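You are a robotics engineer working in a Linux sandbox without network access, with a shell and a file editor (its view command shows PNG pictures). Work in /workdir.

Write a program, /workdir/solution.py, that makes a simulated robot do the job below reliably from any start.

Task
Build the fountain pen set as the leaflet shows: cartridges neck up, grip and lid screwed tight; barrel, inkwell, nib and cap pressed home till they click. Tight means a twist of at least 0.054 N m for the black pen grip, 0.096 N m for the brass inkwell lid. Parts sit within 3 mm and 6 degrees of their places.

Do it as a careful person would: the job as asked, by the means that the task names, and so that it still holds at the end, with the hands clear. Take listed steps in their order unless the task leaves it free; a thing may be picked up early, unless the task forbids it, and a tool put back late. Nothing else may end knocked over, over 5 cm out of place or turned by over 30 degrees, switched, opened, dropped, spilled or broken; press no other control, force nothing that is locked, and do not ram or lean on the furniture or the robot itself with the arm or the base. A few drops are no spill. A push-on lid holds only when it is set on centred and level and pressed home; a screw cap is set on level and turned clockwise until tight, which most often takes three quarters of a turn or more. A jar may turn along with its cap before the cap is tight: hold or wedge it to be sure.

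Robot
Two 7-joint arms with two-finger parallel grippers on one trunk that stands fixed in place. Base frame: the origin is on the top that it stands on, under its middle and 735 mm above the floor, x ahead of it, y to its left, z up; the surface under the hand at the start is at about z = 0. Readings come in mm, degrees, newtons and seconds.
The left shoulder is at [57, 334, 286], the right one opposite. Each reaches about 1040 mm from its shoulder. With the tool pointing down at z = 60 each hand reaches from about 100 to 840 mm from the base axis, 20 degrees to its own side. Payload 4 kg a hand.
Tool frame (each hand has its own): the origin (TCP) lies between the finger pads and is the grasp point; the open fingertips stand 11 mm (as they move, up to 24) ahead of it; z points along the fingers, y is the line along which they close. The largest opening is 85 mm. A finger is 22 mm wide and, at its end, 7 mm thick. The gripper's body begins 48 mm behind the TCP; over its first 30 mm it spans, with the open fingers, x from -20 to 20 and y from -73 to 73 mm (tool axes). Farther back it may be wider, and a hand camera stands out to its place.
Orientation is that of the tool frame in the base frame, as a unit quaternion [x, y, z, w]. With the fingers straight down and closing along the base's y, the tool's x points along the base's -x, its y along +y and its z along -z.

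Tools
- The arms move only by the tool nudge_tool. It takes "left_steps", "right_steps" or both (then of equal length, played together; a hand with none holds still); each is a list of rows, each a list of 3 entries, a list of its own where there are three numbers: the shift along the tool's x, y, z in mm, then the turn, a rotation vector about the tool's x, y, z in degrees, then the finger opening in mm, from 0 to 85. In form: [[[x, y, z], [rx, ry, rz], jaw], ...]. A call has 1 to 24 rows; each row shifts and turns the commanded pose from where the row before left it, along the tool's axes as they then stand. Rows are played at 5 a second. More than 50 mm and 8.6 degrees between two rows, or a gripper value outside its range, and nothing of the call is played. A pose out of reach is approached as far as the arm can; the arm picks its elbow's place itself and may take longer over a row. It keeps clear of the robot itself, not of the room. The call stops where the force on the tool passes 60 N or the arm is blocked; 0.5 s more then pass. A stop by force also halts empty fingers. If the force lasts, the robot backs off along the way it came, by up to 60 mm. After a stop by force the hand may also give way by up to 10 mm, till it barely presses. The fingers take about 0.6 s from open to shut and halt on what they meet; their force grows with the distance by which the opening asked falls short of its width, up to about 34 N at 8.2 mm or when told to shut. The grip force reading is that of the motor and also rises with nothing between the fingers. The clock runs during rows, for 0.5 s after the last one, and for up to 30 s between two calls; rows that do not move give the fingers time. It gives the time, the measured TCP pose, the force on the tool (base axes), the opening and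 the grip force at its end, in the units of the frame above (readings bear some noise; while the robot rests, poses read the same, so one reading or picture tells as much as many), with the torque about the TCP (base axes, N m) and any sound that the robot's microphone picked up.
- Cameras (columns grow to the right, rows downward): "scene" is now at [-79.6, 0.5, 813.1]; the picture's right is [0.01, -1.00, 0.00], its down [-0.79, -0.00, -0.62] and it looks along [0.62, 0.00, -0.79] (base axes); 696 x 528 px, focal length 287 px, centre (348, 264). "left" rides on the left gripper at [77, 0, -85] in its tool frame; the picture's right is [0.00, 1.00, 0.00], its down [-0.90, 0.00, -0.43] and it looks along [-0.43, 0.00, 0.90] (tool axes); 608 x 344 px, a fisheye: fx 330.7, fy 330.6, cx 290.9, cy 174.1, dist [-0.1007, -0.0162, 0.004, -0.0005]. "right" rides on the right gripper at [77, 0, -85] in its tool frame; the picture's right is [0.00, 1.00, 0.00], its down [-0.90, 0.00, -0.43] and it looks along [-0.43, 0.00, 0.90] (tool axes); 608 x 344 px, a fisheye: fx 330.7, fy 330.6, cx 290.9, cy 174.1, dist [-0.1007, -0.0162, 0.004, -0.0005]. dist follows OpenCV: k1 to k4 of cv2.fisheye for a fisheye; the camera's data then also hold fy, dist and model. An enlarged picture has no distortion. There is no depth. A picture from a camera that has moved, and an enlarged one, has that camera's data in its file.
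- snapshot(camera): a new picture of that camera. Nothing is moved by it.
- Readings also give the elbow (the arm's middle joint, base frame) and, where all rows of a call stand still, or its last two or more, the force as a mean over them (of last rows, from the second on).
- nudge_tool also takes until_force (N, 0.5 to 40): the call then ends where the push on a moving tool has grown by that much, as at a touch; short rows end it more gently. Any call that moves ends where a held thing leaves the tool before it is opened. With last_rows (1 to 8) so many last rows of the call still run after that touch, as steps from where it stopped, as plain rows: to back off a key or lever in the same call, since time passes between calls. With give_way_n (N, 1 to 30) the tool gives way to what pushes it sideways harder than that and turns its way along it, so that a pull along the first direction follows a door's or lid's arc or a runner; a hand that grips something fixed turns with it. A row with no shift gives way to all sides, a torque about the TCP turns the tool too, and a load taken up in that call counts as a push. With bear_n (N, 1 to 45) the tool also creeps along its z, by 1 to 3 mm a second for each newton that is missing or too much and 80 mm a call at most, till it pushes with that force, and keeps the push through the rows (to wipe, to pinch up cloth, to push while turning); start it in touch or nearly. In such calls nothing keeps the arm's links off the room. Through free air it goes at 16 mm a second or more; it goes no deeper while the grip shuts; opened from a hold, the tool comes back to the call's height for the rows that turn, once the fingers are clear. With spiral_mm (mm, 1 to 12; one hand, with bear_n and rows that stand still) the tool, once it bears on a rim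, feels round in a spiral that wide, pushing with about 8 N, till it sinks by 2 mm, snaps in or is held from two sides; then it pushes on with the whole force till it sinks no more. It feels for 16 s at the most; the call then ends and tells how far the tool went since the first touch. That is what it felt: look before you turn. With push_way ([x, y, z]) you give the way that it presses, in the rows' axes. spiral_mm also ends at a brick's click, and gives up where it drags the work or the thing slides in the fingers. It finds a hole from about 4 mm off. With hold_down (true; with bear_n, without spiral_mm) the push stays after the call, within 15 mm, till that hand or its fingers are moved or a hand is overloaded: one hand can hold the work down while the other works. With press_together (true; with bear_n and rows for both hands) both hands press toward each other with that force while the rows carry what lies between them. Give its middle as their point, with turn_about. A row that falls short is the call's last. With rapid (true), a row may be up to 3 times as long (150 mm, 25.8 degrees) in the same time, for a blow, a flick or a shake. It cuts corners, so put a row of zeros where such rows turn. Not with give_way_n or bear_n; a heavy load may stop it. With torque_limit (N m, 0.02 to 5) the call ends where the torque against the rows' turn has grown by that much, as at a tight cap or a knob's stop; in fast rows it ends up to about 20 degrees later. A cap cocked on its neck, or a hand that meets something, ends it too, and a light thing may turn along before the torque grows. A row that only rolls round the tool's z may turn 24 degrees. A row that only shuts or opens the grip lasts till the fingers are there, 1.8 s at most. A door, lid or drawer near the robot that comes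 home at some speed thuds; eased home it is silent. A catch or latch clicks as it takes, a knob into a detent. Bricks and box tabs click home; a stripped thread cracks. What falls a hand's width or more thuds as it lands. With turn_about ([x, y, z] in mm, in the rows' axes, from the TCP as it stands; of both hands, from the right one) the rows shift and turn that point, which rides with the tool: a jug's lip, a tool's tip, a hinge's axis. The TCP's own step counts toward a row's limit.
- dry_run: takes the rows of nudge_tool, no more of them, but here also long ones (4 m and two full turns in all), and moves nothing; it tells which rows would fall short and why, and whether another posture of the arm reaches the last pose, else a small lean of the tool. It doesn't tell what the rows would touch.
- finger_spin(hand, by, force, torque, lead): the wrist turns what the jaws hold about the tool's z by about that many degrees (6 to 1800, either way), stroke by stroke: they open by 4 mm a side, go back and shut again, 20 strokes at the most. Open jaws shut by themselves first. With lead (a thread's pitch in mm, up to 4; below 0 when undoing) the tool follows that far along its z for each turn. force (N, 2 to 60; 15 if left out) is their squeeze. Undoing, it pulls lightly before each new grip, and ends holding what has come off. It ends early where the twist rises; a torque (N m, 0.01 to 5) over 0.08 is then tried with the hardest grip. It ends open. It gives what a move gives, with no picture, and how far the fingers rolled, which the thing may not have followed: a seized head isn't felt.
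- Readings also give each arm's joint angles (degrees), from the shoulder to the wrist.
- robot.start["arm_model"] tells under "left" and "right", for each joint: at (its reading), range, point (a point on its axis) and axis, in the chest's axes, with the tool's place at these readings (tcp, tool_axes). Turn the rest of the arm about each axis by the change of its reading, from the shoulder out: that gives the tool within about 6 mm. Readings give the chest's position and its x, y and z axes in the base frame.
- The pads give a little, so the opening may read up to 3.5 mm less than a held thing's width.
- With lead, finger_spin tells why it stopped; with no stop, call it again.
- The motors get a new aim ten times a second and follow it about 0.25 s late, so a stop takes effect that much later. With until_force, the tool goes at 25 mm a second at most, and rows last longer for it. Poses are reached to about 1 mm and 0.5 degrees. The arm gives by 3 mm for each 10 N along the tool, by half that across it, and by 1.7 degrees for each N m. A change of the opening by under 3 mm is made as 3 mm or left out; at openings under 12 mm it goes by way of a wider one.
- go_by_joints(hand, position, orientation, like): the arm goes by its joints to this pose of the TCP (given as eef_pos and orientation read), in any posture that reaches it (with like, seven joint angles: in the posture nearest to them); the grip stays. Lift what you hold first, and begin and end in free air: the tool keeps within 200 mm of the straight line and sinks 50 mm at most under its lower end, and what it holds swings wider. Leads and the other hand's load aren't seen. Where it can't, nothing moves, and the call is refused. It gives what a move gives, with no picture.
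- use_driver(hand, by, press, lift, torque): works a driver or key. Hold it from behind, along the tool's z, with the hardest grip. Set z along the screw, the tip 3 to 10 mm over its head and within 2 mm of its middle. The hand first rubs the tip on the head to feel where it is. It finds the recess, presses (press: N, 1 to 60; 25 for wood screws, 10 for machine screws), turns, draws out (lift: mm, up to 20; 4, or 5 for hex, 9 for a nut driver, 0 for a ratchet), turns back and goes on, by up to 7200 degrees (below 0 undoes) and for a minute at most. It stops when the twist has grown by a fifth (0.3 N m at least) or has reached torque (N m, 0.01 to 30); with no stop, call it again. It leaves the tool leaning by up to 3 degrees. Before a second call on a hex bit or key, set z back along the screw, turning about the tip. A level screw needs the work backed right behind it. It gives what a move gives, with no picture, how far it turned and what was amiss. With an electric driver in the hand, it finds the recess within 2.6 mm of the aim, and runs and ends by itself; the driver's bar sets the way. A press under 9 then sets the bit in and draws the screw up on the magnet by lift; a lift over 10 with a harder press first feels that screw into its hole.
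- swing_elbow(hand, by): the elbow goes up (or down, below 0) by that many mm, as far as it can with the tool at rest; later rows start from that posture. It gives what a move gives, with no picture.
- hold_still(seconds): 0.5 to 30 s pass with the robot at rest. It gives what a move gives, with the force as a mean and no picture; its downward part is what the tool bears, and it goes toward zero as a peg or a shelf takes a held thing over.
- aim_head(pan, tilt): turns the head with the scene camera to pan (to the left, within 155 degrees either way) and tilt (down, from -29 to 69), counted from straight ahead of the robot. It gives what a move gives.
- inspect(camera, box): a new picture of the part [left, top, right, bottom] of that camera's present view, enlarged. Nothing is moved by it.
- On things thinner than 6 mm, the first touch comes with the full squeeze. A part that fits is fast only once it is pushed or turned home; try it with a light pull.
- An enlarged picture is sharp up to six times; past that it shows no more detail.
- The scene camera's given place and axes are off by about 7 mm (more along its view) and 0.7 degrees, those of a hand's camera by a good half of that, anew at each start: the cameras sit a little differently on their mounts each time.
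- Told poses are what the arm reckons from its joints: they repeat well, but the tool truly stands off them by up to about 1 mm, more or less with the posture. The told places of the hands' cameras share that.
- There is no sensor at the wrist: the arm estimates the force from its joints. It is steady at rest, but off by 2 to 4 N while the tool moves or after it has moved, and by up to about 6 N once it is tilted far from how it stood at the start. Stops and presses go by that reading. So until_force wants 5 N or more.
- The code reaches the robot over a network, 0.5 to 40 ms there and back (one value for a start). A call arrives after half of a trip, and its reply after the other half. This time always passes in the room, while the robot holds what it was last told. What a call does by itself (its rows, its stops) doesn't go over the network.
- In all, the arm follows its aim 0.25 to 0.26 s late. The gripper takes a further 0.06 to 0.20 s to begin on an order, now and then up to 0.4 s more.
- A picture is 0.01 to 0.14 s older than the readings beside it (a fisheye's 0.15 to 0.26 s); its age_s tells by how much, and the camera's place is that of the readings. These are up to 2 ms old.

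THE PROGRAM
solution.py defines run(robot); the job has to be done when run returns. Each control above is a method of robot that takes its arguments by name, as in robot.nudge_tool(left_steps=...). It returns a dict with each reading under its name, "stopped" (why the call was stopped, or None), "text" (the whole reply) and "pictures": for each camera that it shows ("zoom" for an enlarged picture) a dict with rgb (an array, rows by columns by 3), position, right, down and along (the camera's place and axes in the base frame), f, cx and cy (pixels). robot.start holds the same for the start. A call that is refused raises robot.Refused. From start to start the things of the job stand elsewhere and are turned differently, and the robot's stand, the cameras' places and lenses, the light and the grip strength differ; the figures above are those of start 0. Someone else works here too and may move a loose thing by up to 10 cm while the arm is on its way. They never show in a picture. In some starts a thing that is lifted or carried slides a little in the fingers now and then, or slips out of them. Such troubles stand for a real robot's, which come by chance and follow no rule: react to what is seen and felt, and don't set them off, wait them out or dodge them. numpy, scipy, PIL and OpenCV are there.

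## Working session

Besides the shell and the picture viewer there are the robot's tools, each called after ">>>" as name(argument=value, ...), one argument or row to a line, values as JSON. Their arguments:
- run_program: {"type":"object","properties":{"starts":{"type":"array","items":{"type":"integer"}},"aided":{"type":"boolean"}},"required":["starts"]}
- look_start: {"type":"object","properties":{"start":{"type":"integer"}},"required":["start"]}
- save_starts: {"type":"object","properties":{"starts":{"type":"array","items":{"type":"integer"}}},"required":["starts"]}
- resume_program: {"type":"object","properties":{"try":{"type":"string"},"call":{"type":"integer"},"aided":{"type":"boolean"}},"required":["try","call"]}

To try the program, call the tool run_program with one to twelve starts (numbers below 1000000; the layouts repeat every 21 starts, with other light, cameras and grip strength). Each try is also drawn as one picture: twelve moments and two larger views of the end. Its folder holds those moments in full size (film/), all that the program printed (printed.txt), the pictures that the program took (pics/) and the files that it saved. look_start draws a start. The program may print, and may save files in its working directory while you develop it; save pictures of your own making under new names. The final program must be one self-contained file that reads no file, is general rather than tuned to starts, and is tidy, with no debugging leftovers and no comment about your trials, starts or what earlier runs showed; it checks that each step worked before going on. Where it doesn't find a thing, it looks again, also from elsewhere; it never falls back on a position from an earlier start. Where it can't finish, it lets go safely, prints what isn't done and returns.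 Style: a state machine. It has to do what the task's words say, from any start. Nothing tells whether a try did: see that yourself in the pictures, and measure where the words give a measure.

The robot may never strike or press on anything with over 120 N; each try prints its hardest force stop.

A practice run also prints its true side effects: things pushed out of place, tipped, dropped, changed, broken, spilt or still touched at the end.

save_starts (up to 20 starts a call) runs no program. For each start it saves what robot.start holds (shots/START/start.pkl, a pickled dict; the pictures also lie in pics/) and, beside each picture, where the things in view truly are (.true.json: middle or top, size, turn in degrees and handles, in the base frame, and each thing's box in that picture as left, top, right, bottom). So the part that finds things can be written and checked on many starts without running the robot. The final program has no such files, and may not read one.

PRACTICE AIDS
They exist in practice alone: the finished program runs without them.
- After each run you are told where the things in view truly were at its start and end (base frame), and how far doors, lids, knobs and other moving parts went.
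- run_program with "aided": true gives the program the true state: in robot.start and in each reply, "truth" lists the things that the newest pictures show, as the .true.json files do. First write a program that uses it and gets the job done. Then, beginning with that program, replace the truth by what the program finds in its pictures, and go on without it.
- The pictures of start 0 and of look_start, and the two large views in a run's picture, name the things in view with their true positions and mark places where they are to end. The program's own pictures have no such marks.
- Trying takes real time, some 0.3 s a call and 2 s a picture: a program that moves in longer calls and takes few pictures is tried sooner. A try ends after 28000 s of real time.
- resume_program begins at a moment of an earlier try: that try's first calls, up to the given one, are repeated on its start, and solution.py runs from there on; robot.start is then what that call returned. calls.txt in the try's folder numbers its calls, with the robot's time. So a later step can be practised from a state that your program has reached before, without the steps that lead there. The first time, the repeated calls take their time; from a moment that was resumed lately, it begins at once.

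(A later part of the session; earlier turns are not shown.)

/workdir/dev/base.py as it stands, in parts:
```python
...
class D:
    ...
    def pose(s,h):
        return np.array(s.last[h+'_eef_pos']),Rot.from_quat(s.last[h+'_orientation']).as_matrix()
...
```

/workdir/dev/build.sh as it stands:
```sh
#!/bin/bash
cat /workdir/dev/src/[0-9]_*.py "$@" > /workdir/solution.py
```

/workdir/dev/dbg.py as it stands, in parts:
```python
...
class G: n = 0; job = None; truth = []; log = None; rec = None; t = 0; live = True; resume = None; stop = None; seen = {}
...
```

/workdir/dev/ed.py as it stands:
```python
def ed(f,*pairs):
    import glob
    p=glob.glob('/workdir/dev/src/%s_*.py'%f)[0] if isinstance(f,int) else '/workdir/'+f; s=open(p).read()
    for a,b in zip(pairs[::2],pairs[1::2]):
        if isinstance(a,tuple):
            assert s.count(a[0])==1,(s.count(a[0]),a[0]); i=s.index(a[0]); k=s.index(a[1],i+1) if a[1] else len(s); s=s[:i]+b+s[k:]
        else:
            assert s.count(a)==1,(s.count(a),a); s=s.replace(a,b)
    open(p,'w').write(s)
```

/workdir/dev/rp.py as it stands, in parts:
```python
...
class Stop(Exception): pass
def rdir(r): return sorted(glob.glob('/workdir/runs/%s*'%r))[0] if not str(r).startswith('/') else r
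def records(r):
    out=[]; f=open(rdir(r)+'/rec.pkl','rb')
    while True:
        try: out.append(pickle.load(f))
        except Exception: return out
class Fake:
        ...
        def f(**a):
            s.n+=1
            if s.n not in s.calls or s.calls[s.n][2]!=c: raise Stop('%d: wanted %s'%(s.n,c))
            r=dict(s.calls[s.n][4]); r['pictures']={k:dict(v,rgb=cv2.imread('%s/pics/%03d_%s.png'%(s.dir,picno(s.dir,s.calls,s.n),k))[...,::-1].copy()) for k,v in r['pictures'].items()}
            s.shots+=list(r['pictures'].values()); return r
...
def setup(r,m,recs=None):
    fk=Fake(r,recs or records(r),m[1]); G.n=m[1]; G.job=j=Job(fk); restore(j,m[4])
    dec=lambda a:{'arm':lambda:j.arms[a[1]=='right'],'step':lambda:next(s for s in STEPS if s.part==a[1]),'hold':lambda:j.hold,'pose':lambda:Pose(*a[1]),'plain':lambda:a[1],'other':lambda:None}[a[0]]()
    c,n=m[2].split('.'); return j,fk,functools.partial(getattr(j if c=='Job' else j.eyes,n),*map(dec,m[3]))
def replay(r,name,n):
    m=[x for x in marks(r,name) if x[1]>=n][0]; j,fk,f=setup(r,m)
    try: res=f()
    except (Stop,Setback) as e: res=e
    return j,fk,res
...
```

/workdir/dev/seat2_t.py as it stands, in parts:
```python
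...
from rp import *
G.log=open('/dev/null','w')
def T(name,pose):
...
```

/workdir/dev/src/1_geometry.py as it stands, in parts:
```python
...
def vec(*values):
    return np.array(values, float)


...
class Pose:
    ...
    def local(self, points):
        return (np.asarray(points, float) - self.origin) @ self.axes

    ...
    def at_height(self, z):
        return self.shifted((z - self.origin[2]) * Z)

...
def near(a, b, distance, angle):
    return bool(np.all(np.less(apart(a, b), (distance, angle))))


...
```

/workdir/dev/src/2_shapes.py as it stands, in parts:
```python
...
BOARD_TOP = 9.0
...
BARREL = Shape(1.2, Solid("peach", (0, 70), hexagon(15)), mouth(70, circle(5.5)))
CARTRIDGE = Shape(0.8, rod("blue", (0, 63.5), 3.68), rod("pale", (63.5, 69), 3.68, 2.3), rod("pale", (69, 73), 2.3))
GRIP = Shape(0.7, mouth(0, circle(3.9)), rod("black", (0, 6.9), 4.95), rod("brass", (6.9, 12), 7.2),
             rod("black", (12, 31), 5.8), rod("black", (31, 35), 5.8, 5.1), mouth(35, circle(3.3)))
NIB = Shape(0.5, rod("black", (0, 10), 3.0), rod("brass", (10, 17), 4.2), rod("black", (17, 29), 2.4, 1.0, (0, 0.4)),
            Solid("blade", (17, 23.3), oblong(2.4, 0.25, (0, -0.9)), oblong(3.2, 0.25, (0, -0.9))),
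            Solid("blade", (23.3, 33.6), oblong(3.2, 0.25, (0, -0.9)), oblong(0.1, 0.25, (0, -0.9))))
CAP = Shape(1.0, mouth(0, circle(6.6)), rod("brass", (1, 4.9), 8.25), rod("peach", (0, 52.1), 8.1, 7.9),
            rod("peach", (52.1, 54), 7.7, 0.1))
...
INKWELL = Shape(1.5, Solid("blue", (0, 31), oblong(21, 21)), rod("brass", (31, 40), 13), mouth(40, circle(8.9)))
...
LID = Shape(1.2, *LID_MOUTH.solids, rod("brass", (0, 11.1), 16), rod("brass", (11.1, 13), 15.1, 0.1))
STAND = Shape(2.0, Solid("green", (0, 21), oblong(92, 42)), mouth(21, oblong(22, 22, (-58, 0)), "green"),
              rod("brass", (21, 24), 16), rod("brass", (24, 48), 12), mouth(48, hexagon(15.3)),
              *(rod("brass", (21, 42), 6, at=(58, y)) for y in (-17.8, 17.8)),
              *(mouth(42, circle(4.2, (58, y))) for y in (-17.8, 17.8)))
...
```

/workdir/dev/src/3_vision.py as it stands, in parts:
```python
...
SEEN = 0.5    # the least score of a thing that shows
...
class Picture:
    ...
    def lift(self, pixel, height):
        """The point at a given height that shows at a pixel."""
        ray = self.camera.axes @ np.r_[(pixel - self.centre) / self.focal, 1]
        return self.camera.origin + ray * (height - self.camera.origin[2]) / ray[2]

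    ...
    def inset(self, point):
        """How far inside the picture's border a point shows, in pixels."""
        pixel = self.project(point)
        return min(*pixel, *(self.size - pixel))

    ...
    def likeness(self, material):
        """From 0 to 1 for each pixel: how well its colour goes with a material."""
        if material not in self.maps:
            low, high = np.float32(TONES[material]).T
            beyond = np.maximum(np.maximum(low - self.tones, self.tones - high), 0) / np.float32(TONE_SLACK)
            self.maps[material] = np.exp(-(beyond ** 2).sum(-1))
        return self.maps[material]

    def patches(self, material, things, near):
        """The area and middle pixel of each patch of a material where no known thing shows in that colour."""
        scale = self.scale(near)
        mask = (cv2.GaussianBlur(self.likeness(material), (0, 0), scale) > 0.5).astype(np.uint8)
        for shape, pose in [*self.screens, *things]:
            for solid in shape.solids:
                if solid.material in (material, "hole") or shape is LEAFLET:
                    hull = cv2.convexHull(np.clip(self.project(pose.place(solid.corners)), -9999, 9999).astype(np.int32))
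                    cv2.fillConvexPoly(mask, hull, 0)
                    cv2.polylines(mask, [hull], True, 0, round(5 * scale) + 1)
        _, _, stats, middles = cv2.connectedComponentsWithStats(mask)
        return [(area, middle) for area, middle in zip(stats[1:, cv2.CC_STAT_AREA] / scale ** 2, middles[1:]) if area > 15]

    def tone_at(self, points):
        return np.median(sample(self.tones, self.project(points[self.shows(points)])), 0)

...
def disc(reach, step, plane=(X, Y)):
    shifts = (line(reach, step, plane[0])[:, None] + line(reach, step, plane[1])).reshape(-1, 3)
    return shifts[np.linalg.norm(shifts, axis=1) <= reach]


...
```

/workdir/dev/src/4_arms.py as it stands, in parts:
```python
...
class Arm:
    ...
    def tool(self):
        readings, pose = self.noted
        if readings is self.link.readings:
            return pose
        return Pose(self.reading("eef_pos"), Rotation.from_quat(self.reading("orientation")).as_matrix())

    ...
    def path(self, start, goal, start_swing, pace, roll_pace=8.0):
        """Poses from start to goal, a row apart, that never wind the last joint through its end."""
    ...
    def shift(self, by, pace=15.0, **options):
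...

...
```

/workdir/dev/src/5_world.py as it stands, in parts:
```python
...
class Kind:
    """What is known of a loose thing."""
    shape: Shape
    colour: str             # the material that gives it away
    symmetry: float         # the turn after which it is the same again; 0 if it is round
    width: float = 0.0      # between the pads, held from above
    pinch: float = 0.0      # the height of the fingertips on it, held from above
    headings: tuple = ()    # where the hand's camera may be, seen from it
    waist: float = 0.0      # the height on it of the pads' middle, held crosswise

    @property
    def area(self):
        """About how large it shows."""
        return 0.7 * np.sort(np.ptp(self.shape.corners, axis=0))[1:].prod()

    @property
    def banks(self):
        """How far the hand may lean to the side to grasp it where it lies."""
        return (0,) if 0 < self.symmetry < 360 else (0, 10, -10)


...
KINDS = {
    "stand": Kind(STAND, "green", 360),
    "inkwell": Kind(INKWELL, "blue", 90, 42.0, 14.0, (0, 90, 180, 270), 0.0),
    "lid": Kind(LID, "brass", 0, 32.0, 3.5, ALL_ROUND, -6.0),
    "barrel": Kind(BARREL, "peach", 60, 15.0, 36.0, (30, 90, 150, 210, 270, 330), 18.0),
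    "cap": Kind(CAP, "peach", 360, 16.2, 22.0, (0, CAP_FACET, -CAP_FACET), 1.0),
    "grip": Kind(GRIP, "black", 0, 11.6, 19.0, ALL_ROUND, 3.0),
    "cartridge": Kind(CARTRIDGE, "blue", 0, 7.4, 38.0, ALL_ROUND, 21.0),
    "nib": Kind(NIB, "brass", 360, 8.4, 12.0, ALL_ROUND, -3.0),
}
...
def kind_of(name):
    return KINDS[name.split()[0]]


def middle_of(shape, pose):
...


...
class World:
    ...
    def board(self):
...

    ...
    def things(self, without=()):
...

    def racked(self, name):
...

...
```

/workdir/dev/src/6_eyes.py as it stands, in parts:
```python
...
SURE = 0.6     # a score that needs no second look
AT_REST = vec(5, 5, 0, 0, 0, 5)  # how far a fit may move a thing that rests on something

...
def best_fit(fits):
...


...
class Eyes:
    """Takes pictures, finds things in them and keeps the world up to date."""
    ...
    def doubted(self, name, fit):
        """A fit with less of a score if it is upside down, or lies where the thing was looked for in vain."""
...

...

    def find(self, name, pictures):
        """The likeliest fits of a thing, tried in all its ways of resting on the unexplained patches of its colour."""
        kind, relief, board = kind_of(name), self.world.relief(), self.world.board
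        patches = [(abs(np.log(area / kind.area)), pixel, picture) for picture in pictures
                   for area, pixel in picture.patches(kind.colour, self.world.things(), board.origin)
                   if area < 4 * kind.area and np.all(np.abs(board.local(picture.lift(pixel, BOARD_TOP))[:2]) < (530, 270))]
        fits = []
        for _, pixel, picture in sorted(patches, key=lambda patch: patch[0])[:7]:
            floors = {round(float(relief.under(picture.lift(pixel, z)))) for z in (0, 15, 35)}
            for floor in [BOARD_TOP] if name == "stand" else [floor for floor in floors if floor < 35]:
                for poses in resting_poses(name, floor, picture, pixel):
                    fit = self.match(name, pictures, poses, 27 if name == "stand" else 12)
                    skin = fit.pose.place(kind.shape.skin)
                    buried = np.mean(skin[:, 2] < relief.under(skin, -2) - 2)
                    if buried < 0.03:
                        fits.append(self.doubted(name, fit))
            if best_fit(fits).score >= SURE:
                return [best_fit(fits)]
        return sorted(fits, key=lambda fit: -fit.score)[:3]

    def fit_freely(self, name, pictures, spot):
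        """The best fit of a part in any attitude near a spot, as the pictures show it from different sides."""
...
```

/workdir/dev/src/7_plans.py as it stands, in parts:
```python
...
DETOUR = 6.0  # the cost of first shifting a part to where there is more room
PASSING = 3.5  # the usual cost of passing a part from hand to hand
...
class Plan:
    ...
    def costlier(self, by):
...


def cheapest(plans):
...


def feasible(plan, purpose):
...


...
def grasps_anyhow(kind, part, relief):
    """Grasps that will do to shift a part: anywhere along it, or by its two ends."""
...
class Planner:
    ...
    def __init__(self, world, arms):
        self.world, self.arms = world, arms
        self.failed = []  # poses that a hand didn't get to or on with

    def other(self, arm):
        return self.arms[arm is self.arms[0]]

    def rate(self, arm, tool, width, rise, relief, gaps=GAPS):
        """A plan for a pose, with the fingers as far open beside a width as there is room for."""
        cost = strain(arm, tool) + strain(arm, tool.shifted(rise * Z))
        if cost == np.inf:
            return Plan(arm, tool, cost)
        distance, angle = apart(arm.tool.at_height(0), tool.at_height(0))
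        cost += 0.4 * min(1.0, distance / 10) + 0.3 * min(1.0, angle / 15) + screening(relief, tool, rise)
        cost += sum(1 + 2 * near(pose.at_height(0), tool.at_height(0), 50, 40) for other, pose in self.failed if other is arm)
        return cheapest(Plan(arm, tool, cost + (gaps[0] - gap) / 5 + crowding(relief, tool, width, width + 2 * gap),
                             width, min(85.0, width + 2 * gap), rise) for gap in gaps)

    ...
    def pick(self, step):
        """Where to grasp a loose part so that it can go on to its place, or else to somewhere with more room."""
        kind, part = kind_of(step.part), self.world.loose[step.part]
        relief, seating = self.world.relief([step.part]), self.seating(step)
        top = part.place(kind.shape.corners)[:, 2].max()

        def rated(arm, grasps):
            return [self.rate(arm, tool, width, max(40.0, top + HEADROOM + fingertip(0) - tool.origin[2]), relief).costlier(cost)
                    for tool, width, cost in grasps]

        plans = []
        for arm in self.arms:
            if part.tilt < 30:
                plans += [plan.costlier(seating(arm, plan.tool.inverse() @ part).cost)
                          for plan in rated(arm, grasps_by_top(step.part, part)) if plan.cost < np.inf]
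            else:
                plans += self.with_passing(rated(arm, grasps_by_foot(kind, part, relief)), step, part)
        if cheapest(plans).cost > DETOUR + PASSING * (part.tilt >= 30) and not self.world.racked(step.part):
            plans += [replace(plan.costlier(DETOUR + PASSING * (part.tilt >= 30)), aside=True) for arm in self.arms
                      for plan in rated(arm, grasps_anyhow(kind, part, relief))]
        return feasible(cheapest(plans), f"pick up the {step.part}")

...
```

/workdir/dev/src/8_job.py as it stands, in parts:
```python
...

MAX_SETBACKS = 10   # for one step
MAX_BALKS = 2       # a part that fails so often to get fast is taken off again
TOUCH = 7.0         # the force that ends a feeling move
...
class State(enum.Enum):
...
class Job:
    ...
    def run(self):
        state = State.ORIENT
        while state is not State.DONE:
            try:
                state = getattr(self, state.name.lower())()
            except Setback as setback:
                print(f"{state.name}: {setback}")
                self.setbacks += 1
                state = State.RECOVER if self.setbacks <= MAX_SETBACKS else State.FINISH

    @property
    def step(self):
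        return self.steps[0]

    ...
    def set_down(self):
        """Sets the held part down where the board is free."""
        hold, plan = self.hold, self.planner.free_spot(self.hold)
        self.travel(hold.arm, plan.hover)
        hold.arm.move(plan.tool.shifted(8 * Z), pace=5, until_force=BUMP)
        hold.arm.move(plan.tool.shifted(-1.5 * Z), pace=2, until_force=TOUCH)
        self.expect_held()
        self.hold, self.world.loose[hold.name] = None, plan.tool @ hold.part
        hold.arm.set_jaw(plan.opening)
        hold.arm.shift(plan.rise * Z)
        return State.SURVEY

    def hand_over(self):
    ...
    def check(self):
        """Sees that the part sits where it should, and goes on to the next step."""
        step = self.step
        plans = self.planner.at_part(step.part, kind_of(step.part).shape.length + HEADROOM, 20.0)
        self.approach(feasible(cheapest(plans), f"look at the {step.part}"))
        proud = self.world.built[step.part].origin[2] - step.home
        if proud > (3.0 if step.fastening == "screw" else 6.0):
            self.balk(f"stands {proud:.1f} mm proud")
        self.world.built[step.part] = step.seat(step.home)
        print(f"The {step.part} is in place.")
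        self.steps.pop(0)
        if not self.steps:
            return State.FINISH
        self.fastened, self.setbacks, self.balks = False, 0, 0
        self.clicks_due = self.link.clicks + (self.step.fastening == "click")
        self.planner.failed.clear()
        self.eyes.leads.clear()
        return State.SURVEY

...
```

View /tmp/a.png

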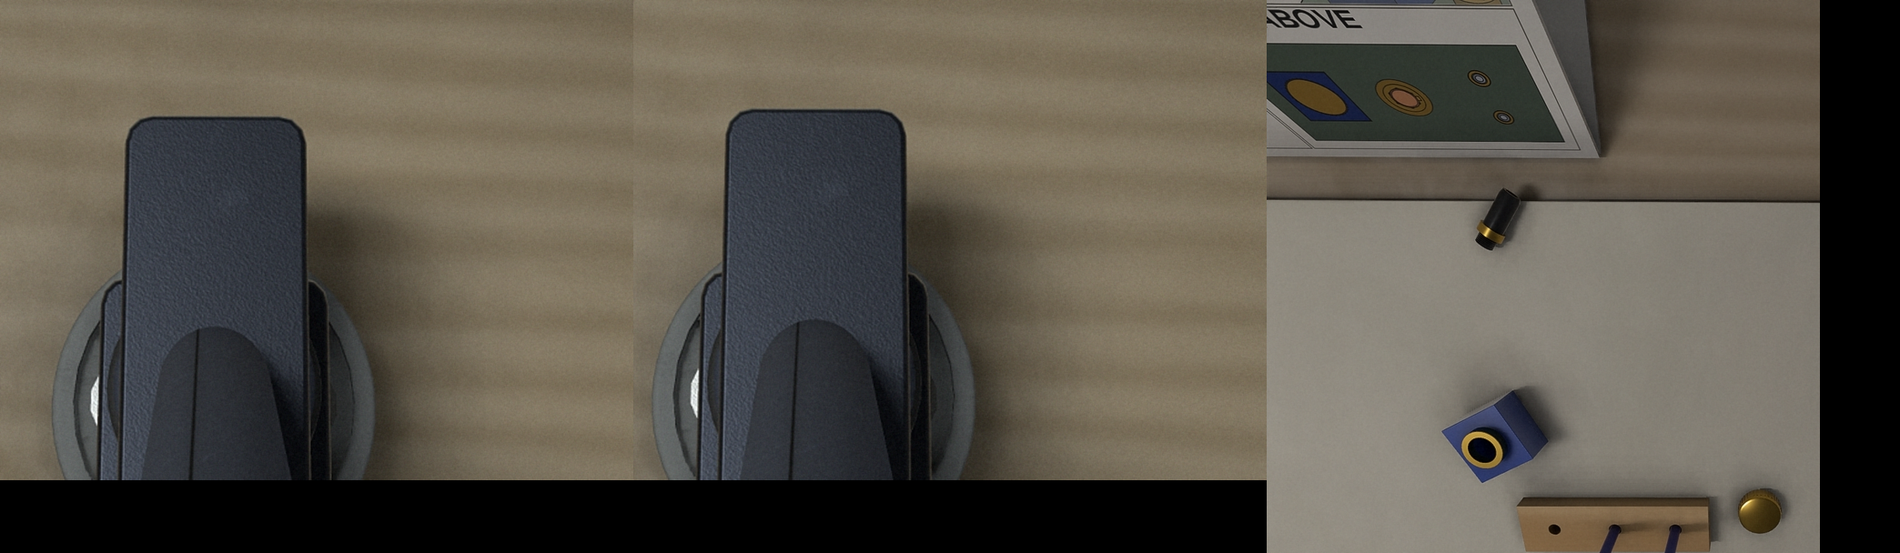

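```bash
cd /workdir/dev; cat > /tmp/t.py <<'EOF'
from rp import *
G.log=open('/dev/null','w')
r='045_start33'; R=records(r); ims=[]
for name,n in (('survey',100),('scan',126)):
    m=[x for x in R if x[0]=='mark' and x[2]=='Eyes.'+name and x[1]>=n][0]; j,fk,f=setup(r,m,R)
    keep=[]; of=Eyes.find
    def find(s,name,pictures): keep.append(pictures); raise Stop
    Eyes.find=find
    try: f()
    except Stop: pass
    Eyes.find=of
    P=vec(436,-195,16); board=j.world.board; print(name,m[1],'tones',j.eyes.tones, 'kind area',KINDS['grip'].area)
    for pic,shot in zip(keep[0],fk.shots):
        ps=pic.patches('black',j.world.things(),board.origin)
        print(' inset %.0f'%pic.inset(P),[(int(a),pic.lift(p,12)[:2].astype(int).tolist()) for a,p in sorted(ps,key=lambda p:abs(np.log(p[0]/KINDS['grip'].area)))[:9]])
    k=int(np.argmax([p.inset(P) for p in keep[0]])); pic=keep[0][k]; shot=fk.shots[k]
    print(' table tone',pic.tone_at(vec(470,-150,0)+disc(8,2)),'grip',pic.tone_at(vec(442,-199,20)+disc(2,1)),'board',pic.tone_at(vec(400,-150,9)+disc(8,2)))
    lk=(np.repeat(pic.likeness('black')[...,None],3,2)*255).astype(np.uint8)
    ims+=[cv2.resize(x,(470,380)) for x in (shot['rgb'],lk)]
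cv2.imwrite('/tmp/a.png',np.hstack(ims)[...,::-1])
EOF
python - < /tmp/t.py
```

```text
survey 101 tones {'scene': array([ 5.1,  0. , -0.1], dtype=float32), 'right': array([ 4.8,  0. , -0.1], dtype=float32), 'left': array([ 4.9,  0.1, -0.1], dtype=float32)} kind area 355.82399999999996
 inset -116 [(249, [242, 442]), (589, [116, 425]), (197, [465, 92]), (910, [74, -13]), (967, [148, 131]), (130, [231, 116]), (124, [463, -62]), (88, [351, 144]), (1448, [76, 278])]
 inset 107 [(408, [207, -244]), (262, [286, -184]), (606, [65, -34]), (794, [495, -603]), (153, [111, -421]), (1038, [458, -160]), (1053, [529, -282]), (114, [427, -189]), (94, [501, -223])]
 table tone [-0.7  0.1 -0.1] grip [-1.9 -0.   0.1] board [-0.1 -0.  -0. ]
scan 127 tones {'scene': array([ 5.1,  0. , -0.1], dtype=float32), 'right': array([ 4.8,  0. , -0.1], dtype=float32), 'left': array([ 4.9,  0.1, -0.1], dtype=float32)} kind area 355.82399999999996
 inset -301 [(278, [102, -364]), (1152, [-27, -533]), (63, [-35, -641])]
 inset -236 [(389, [101, -364]), (563, [247, -233]), (196, [315, -194]), (72, [-28, -36]), (53, [227, -313]), (15, [51, -380])]
 inset -205 [(297, [447, -365]), (169, [414, -422]), (75, [247, -302]), (54, [286, -421]), (45, [228, -313]), (27, [335, -421]), (26, [312, -421]), (25, [355, -422]), (23, [254, -421])]
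 inset 244 [(303, [447, -322]), (454, [246, -235]), (719, [443, -201]), (173, [315, -193]), (1177, [506, -263]), (85, [488, -207]), (85, [448, -130]), (83, [424, -184]), (34, [227, -313])]
 table tone [-0.3  0.  -0. ] grip [-1.4 -0.   0.1] board [ 0.1 -0.   0. ]
```

View /tmp/a.png

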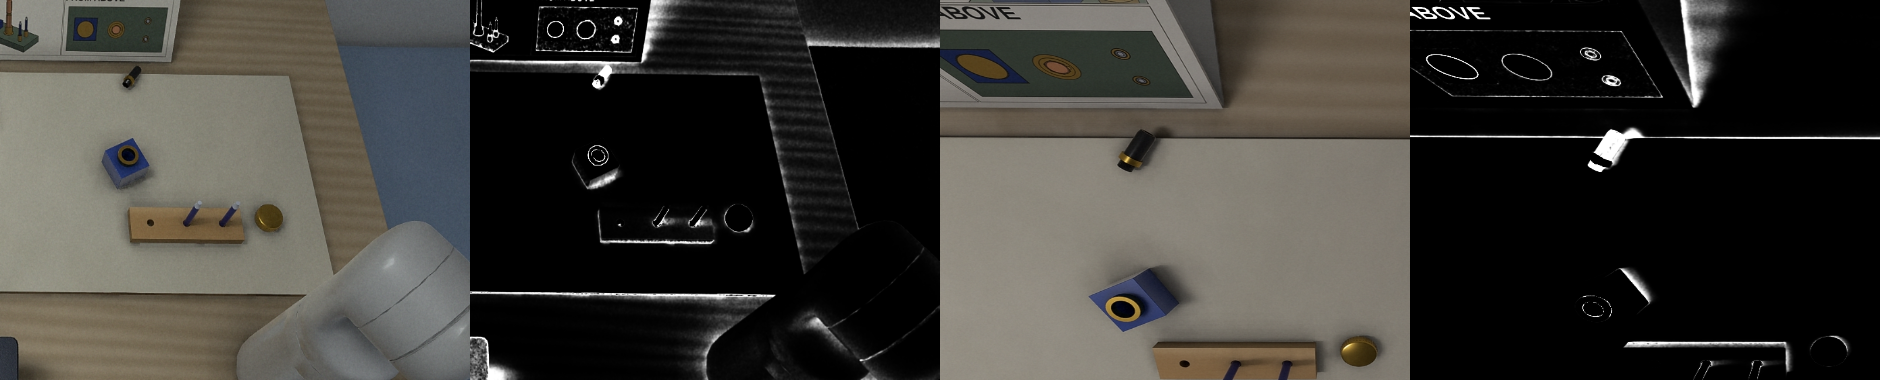

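```bash
cd /workdir/dev; python - <<'EOF'
from ed import ed
ed(3,'''    def patches(self, material, things, near):
        """The area and middle pixel of each patch of a material where no known thing shows in that colour."""
        scale = self.scale(near)
        mask = (cv2.GaussianBlur(self.likeness(material), (0, 0), scale) > 0.5).astype(np.uint8)
''','''    def patches(self, material, things, near):
        """The area and middle pixel of each patch of a material where no known thing shows in that colour."""
        scale = self.scale(near)
        blur = 3.0 if material == "black" else 1.0  # thin streaks of black are shadows
        mask = (cv2.GaussianBlur(self.likeness(material), (0, 0), blur * scale) > 0.5).astype(np.uint8)
''')
ed(5,'''    colour: str             # the material that gives it away
''','''    colours: tuple          # the materials that give it away
''',
'''Kind(STAND, "green",''','''Kind(STAND, ("green",),''',
'''Kind(INKWELL, "blue",''','''Kind(INKWELL, ("blue",),''',
'''Kind(LID, "brass",''','''Kind(LID, ("brass",),''',
'''Kind(BARREL, "peach",''','''Kind(BARREL, ("peach",),''',
'''Kind(CAP, "peach",''','''Kind(CAP, ("peach", "brass"),''',
'''Kind(GRIP, "black",''','''Kind(GRIP, ("brass", "black"),''',
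'''Kind(CARTRIDGE, "blue",''','''Kind(CARTRIDGE, ("blue",),''',
'''Kind(NIB, "brass",''','''Kind(NIB, ("brass", "black"),''')
ed(6,('''    def find(self, name, pictures):''','''            floors = '''),'''    def strays(self, kind, colour, pictures):
        """The unexplained patches of a colour on and round the board that are most like a thing in size."""
        board, patches = self.world.board, []
        for picture in pictures:
            for area, pixel in picture.patches(colour, self.world.things(), board.origin):
                spot = picture.lift(pixel, BOARD_TOP)
                if area < 4 * kind.area and np.all(np.abs(board.local(spot)[:2]) < (530, 270)) and np.hypot(*spot[:2]) > TRUNK:
                    patches.append((abs(np.log(area / kind.area)), picture, pixel))
        return [patch[1:] for patch in sorted(patches, key=lambda patch: patch[0])[:8]]

    def find(self, name, pictures):
        """The likeliest fits of a thing, tried in all its ways of resting on the unexplained patches of its colours."""
        kind, relief, fits = kind_of(name), self.world.relief(), []
        for picture, pixel in (patch for colour in kind.colours for patch in self.strays(kind, colour, pictures)):
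''',
'''AT_REST = ''','''TRUNK = 120.0  # the radius within which the robot's own body shows
AT_REST = ''')
ed(7,'''        self.failed = []  # poses that a hand didn't get to or on with

''','''        self.failed = []  # poses that a hand didn't get to or on with
        self.detours = 0  # how often the present part has been set aside

    def start_afresh(self):
        self.failed, self.detours = [], 0

''',
'''        cost += sum(1 + 2 * near(pose.at_height(0), tool.at_height(0), 50, 40) for other, pose in self.failed if other is arm)
''','''        failed = [pose for other, pose in self.failed if other is arm]
        cost += bool(failed) + 3 * sum(near(pose.at_height(0), tool.at_height(0), 50, 40) for pose in failed)
''',
('''        if cheapest(plans).cost > DETOUR''','''        return feasible(cheapest(plans), f"pick up'''),
'''        detour = DETOUR * 2 ** self.detours + PASSING * (part.tilt >= 30)
        if cheapest(plans).cost > detour and not self.world.racked(step.part):
            plans += [replace(plan.costlier(detour), aside=True) for arm in self.arms
                      for plan in rated(arm, grasps_anyhow(kind, part, relief))]
''')
ed(8,'''MAX_SETBACKS = 10   # for one step
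''','''MAX_SETBACKS = 12   # for one step; setting its part aside counts as one
''',
'''                self.setbacks += 1
                state = State.RECOVER if self.setbacks <= MAX_SETBACKS else State.FINISH
''','''                self.setbacks += 1
                state = State.RECOVER
            if state is not State.DONE and self.setbacks + self.planner.detours > MAX_SETBACKS:
                state = State.FINISH
''',
'''        hold.arm.shift(plan.rise * Z)
''','''        hold.arm.shift(plan.rise * Z)
        self.planner.detours += 1
''',
'''        self.planner.failed.clear()
''','''        self.planner.start_afresh()
''')
EOF
grep -n "\.colour\b" src/*.py; sed -n '/def strays/,/return sorted(fits/p' src/6_eyes.py | tail -16
cat > surv_t.py <<'EOF'
"""first survey of each recorded run, replayed without second looks"""
from rp import *
G.log=open('/dev/null','w')
for r in sorted(sum((glob.glob('/workdir/runs/%s*'%a) for a in sys.argv[1:]),[])):
    if not os.path.exists(r+'/rec.pkl'): continue
    R=records(r); ms=[x for x in R if x[0]=='mark' and x[2]=='Eyes.survey']
    if not ms or ms[0][1]>30 or 'stand' in ms[0][4]['loose']: continue
    j,fk,f=setup(r,ms[0],R); out=[]; t=time.process_time()
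    j.eyes.second_look=lambda name,fit: fit
    T0=[x for x in R if x[0]=='call' and x[1]<=ms[0][1]+2 and x[4].get('truth')][-1][4]['truth']
    try: f()
    except Stop as e: out.append('STOP')
    for name in ('stand','inkwell','lid','cap','grip'):
        o=[o for o in T0 if o['name'].split()[-1]==name]
        if name not in j.world.loose:
            b=best_fit(j.eyes.leads.get(name,[])); out.append('%s LOST %.2f %s'%(name,b.score,o and (middle_of(KINDS[name].shape,b.pose)-o[0]['centre']))); continue
        e=middle_of(KINDS[name].shape,j.world.loose[name])-o[0]['centre'] if o else vec(0,0,0)
        if np.linalg.norm(e)>6: out.append('%s %s'%(name,e))
    print(os.path.basename(r)[1:].replace('_start','.'),'%.0fs'%(time.process_time()-t),*out,end=' | ',flush=True)
EOF
export OMP_NUM_THREADS=1 OPENBLAS_NUM_THREADS=1; (python surv_t.py 03 041 > /tmp/s1 2>&1 &  python surv_t.py 044 045 > /tmp/s2 2>&1; wait); cat /tmp/s1 /tmp/s2
```

```text
    def find(self, name, pictures):
        """The likeliest fits of a thing, tried in all its ways of resting on the unexplained patches of its colours."""
        kind, relief, fits = kind_of(name), self.world.relief(), []
        for picture, pixel in (patch for colour in kind.colours for patch in self.strays(kind, colour, pictures)):
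            floors = {round(float(relief.under(picture.lift(pixel, z)))) for z in (0, 15, 35)}
            for floor in [BOARD_TOP] if name == "stand" else [floor for floor in floors if floor < 35]:
                for poses in resting_poses(name, floor, picture, pixel):
                    fit = self.match(name, pictures, poses, 27 if name == "stand" else 12)
                    skin = fit.pose.place(kind.shape.skin)
                    buried = np.mean(skin[:, 2] < relief.under(skin, -2) - 2)
                    if buried < 0.03:
                        fits.append(self.doubted(name, fit))
            if best_fit(fits).score >= SURE:
                return [best_fit(fits)]
        return sorted(fits, key=lambda fit: -fit.score)[:3]
32.1 12s cap [2.1 8.9 0.1] | 32.4 6s | 32.5 5s | 32.7 4s | 33.19 10s | 33.4 5s | 33.5 4s | 33.9 4s | 37.10 5s | 37.2 8s | 37.3 13s | 37.6 4s | 38.10 4s | 38.11 21s cap LOST 0.54 [-1.   1.1  0.1] | 38.6 3s | 38.8 4s | 41.12 5s | 41.13 3s | 41.14 4s | 44.21 13s cap LOST 0.54 [-1.   1.   0.1] | 44.22 14s grip LOST 0.55 [ 0.5  1.5 -0.3] | 44.24 13s | 44.25 4s | 44.27 6s | 44.28 5s | 44.30 5s | 44.40 10s | 45.22 16s | 45.23 4s | 45.26 3s | 45.31 3s | 45.32 19s | 45.33 12s | 45.34 4s | 45.35 5s | 
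```

```bash
cd /workdir/dev; python - <<'EOF'
from ed import ed
ed(6,'''        """The likeliest spot for a missing part; it and the leads close to it are struck off."""
''','''        """The likeliest spot for a missing part; it counts as refuted till the part is seen there."""
''',
'''np.linalg.norm(middle_of(shape, lead.pose) - spot) > 15]
''','''np.linalg.norm(middle_of(shape, lead.pose) - spot) > 15]
        self.refuted.append((name, spot))
''',
'''        fit = self.doubted(name, self.fit_freely(name, pictures, spot))
        if fit.score < SEEN:
            self.refuted.append((name, spot))
            return False
''','''        fit = self.fit_freely(name, pictures, spot)
        if fit.score < SEEN:
            return False
        self.refuted.pop()
''')
EOF
export OMP_NUM_THREADS=1; python - <<'EOF'
from rp import *
j,fk,res=replay('045_start33','scan',126); print(res, 'grip' in j.world.loose)
EOF
./build.sh dbg.py
```

```text
 135   202   keep grip 0.67 [ 423.4 -184.8   17.1] err [ 1.3 -0.3 -0.5] tilt 95/94 yaw -37.1/-37.0
None True
```

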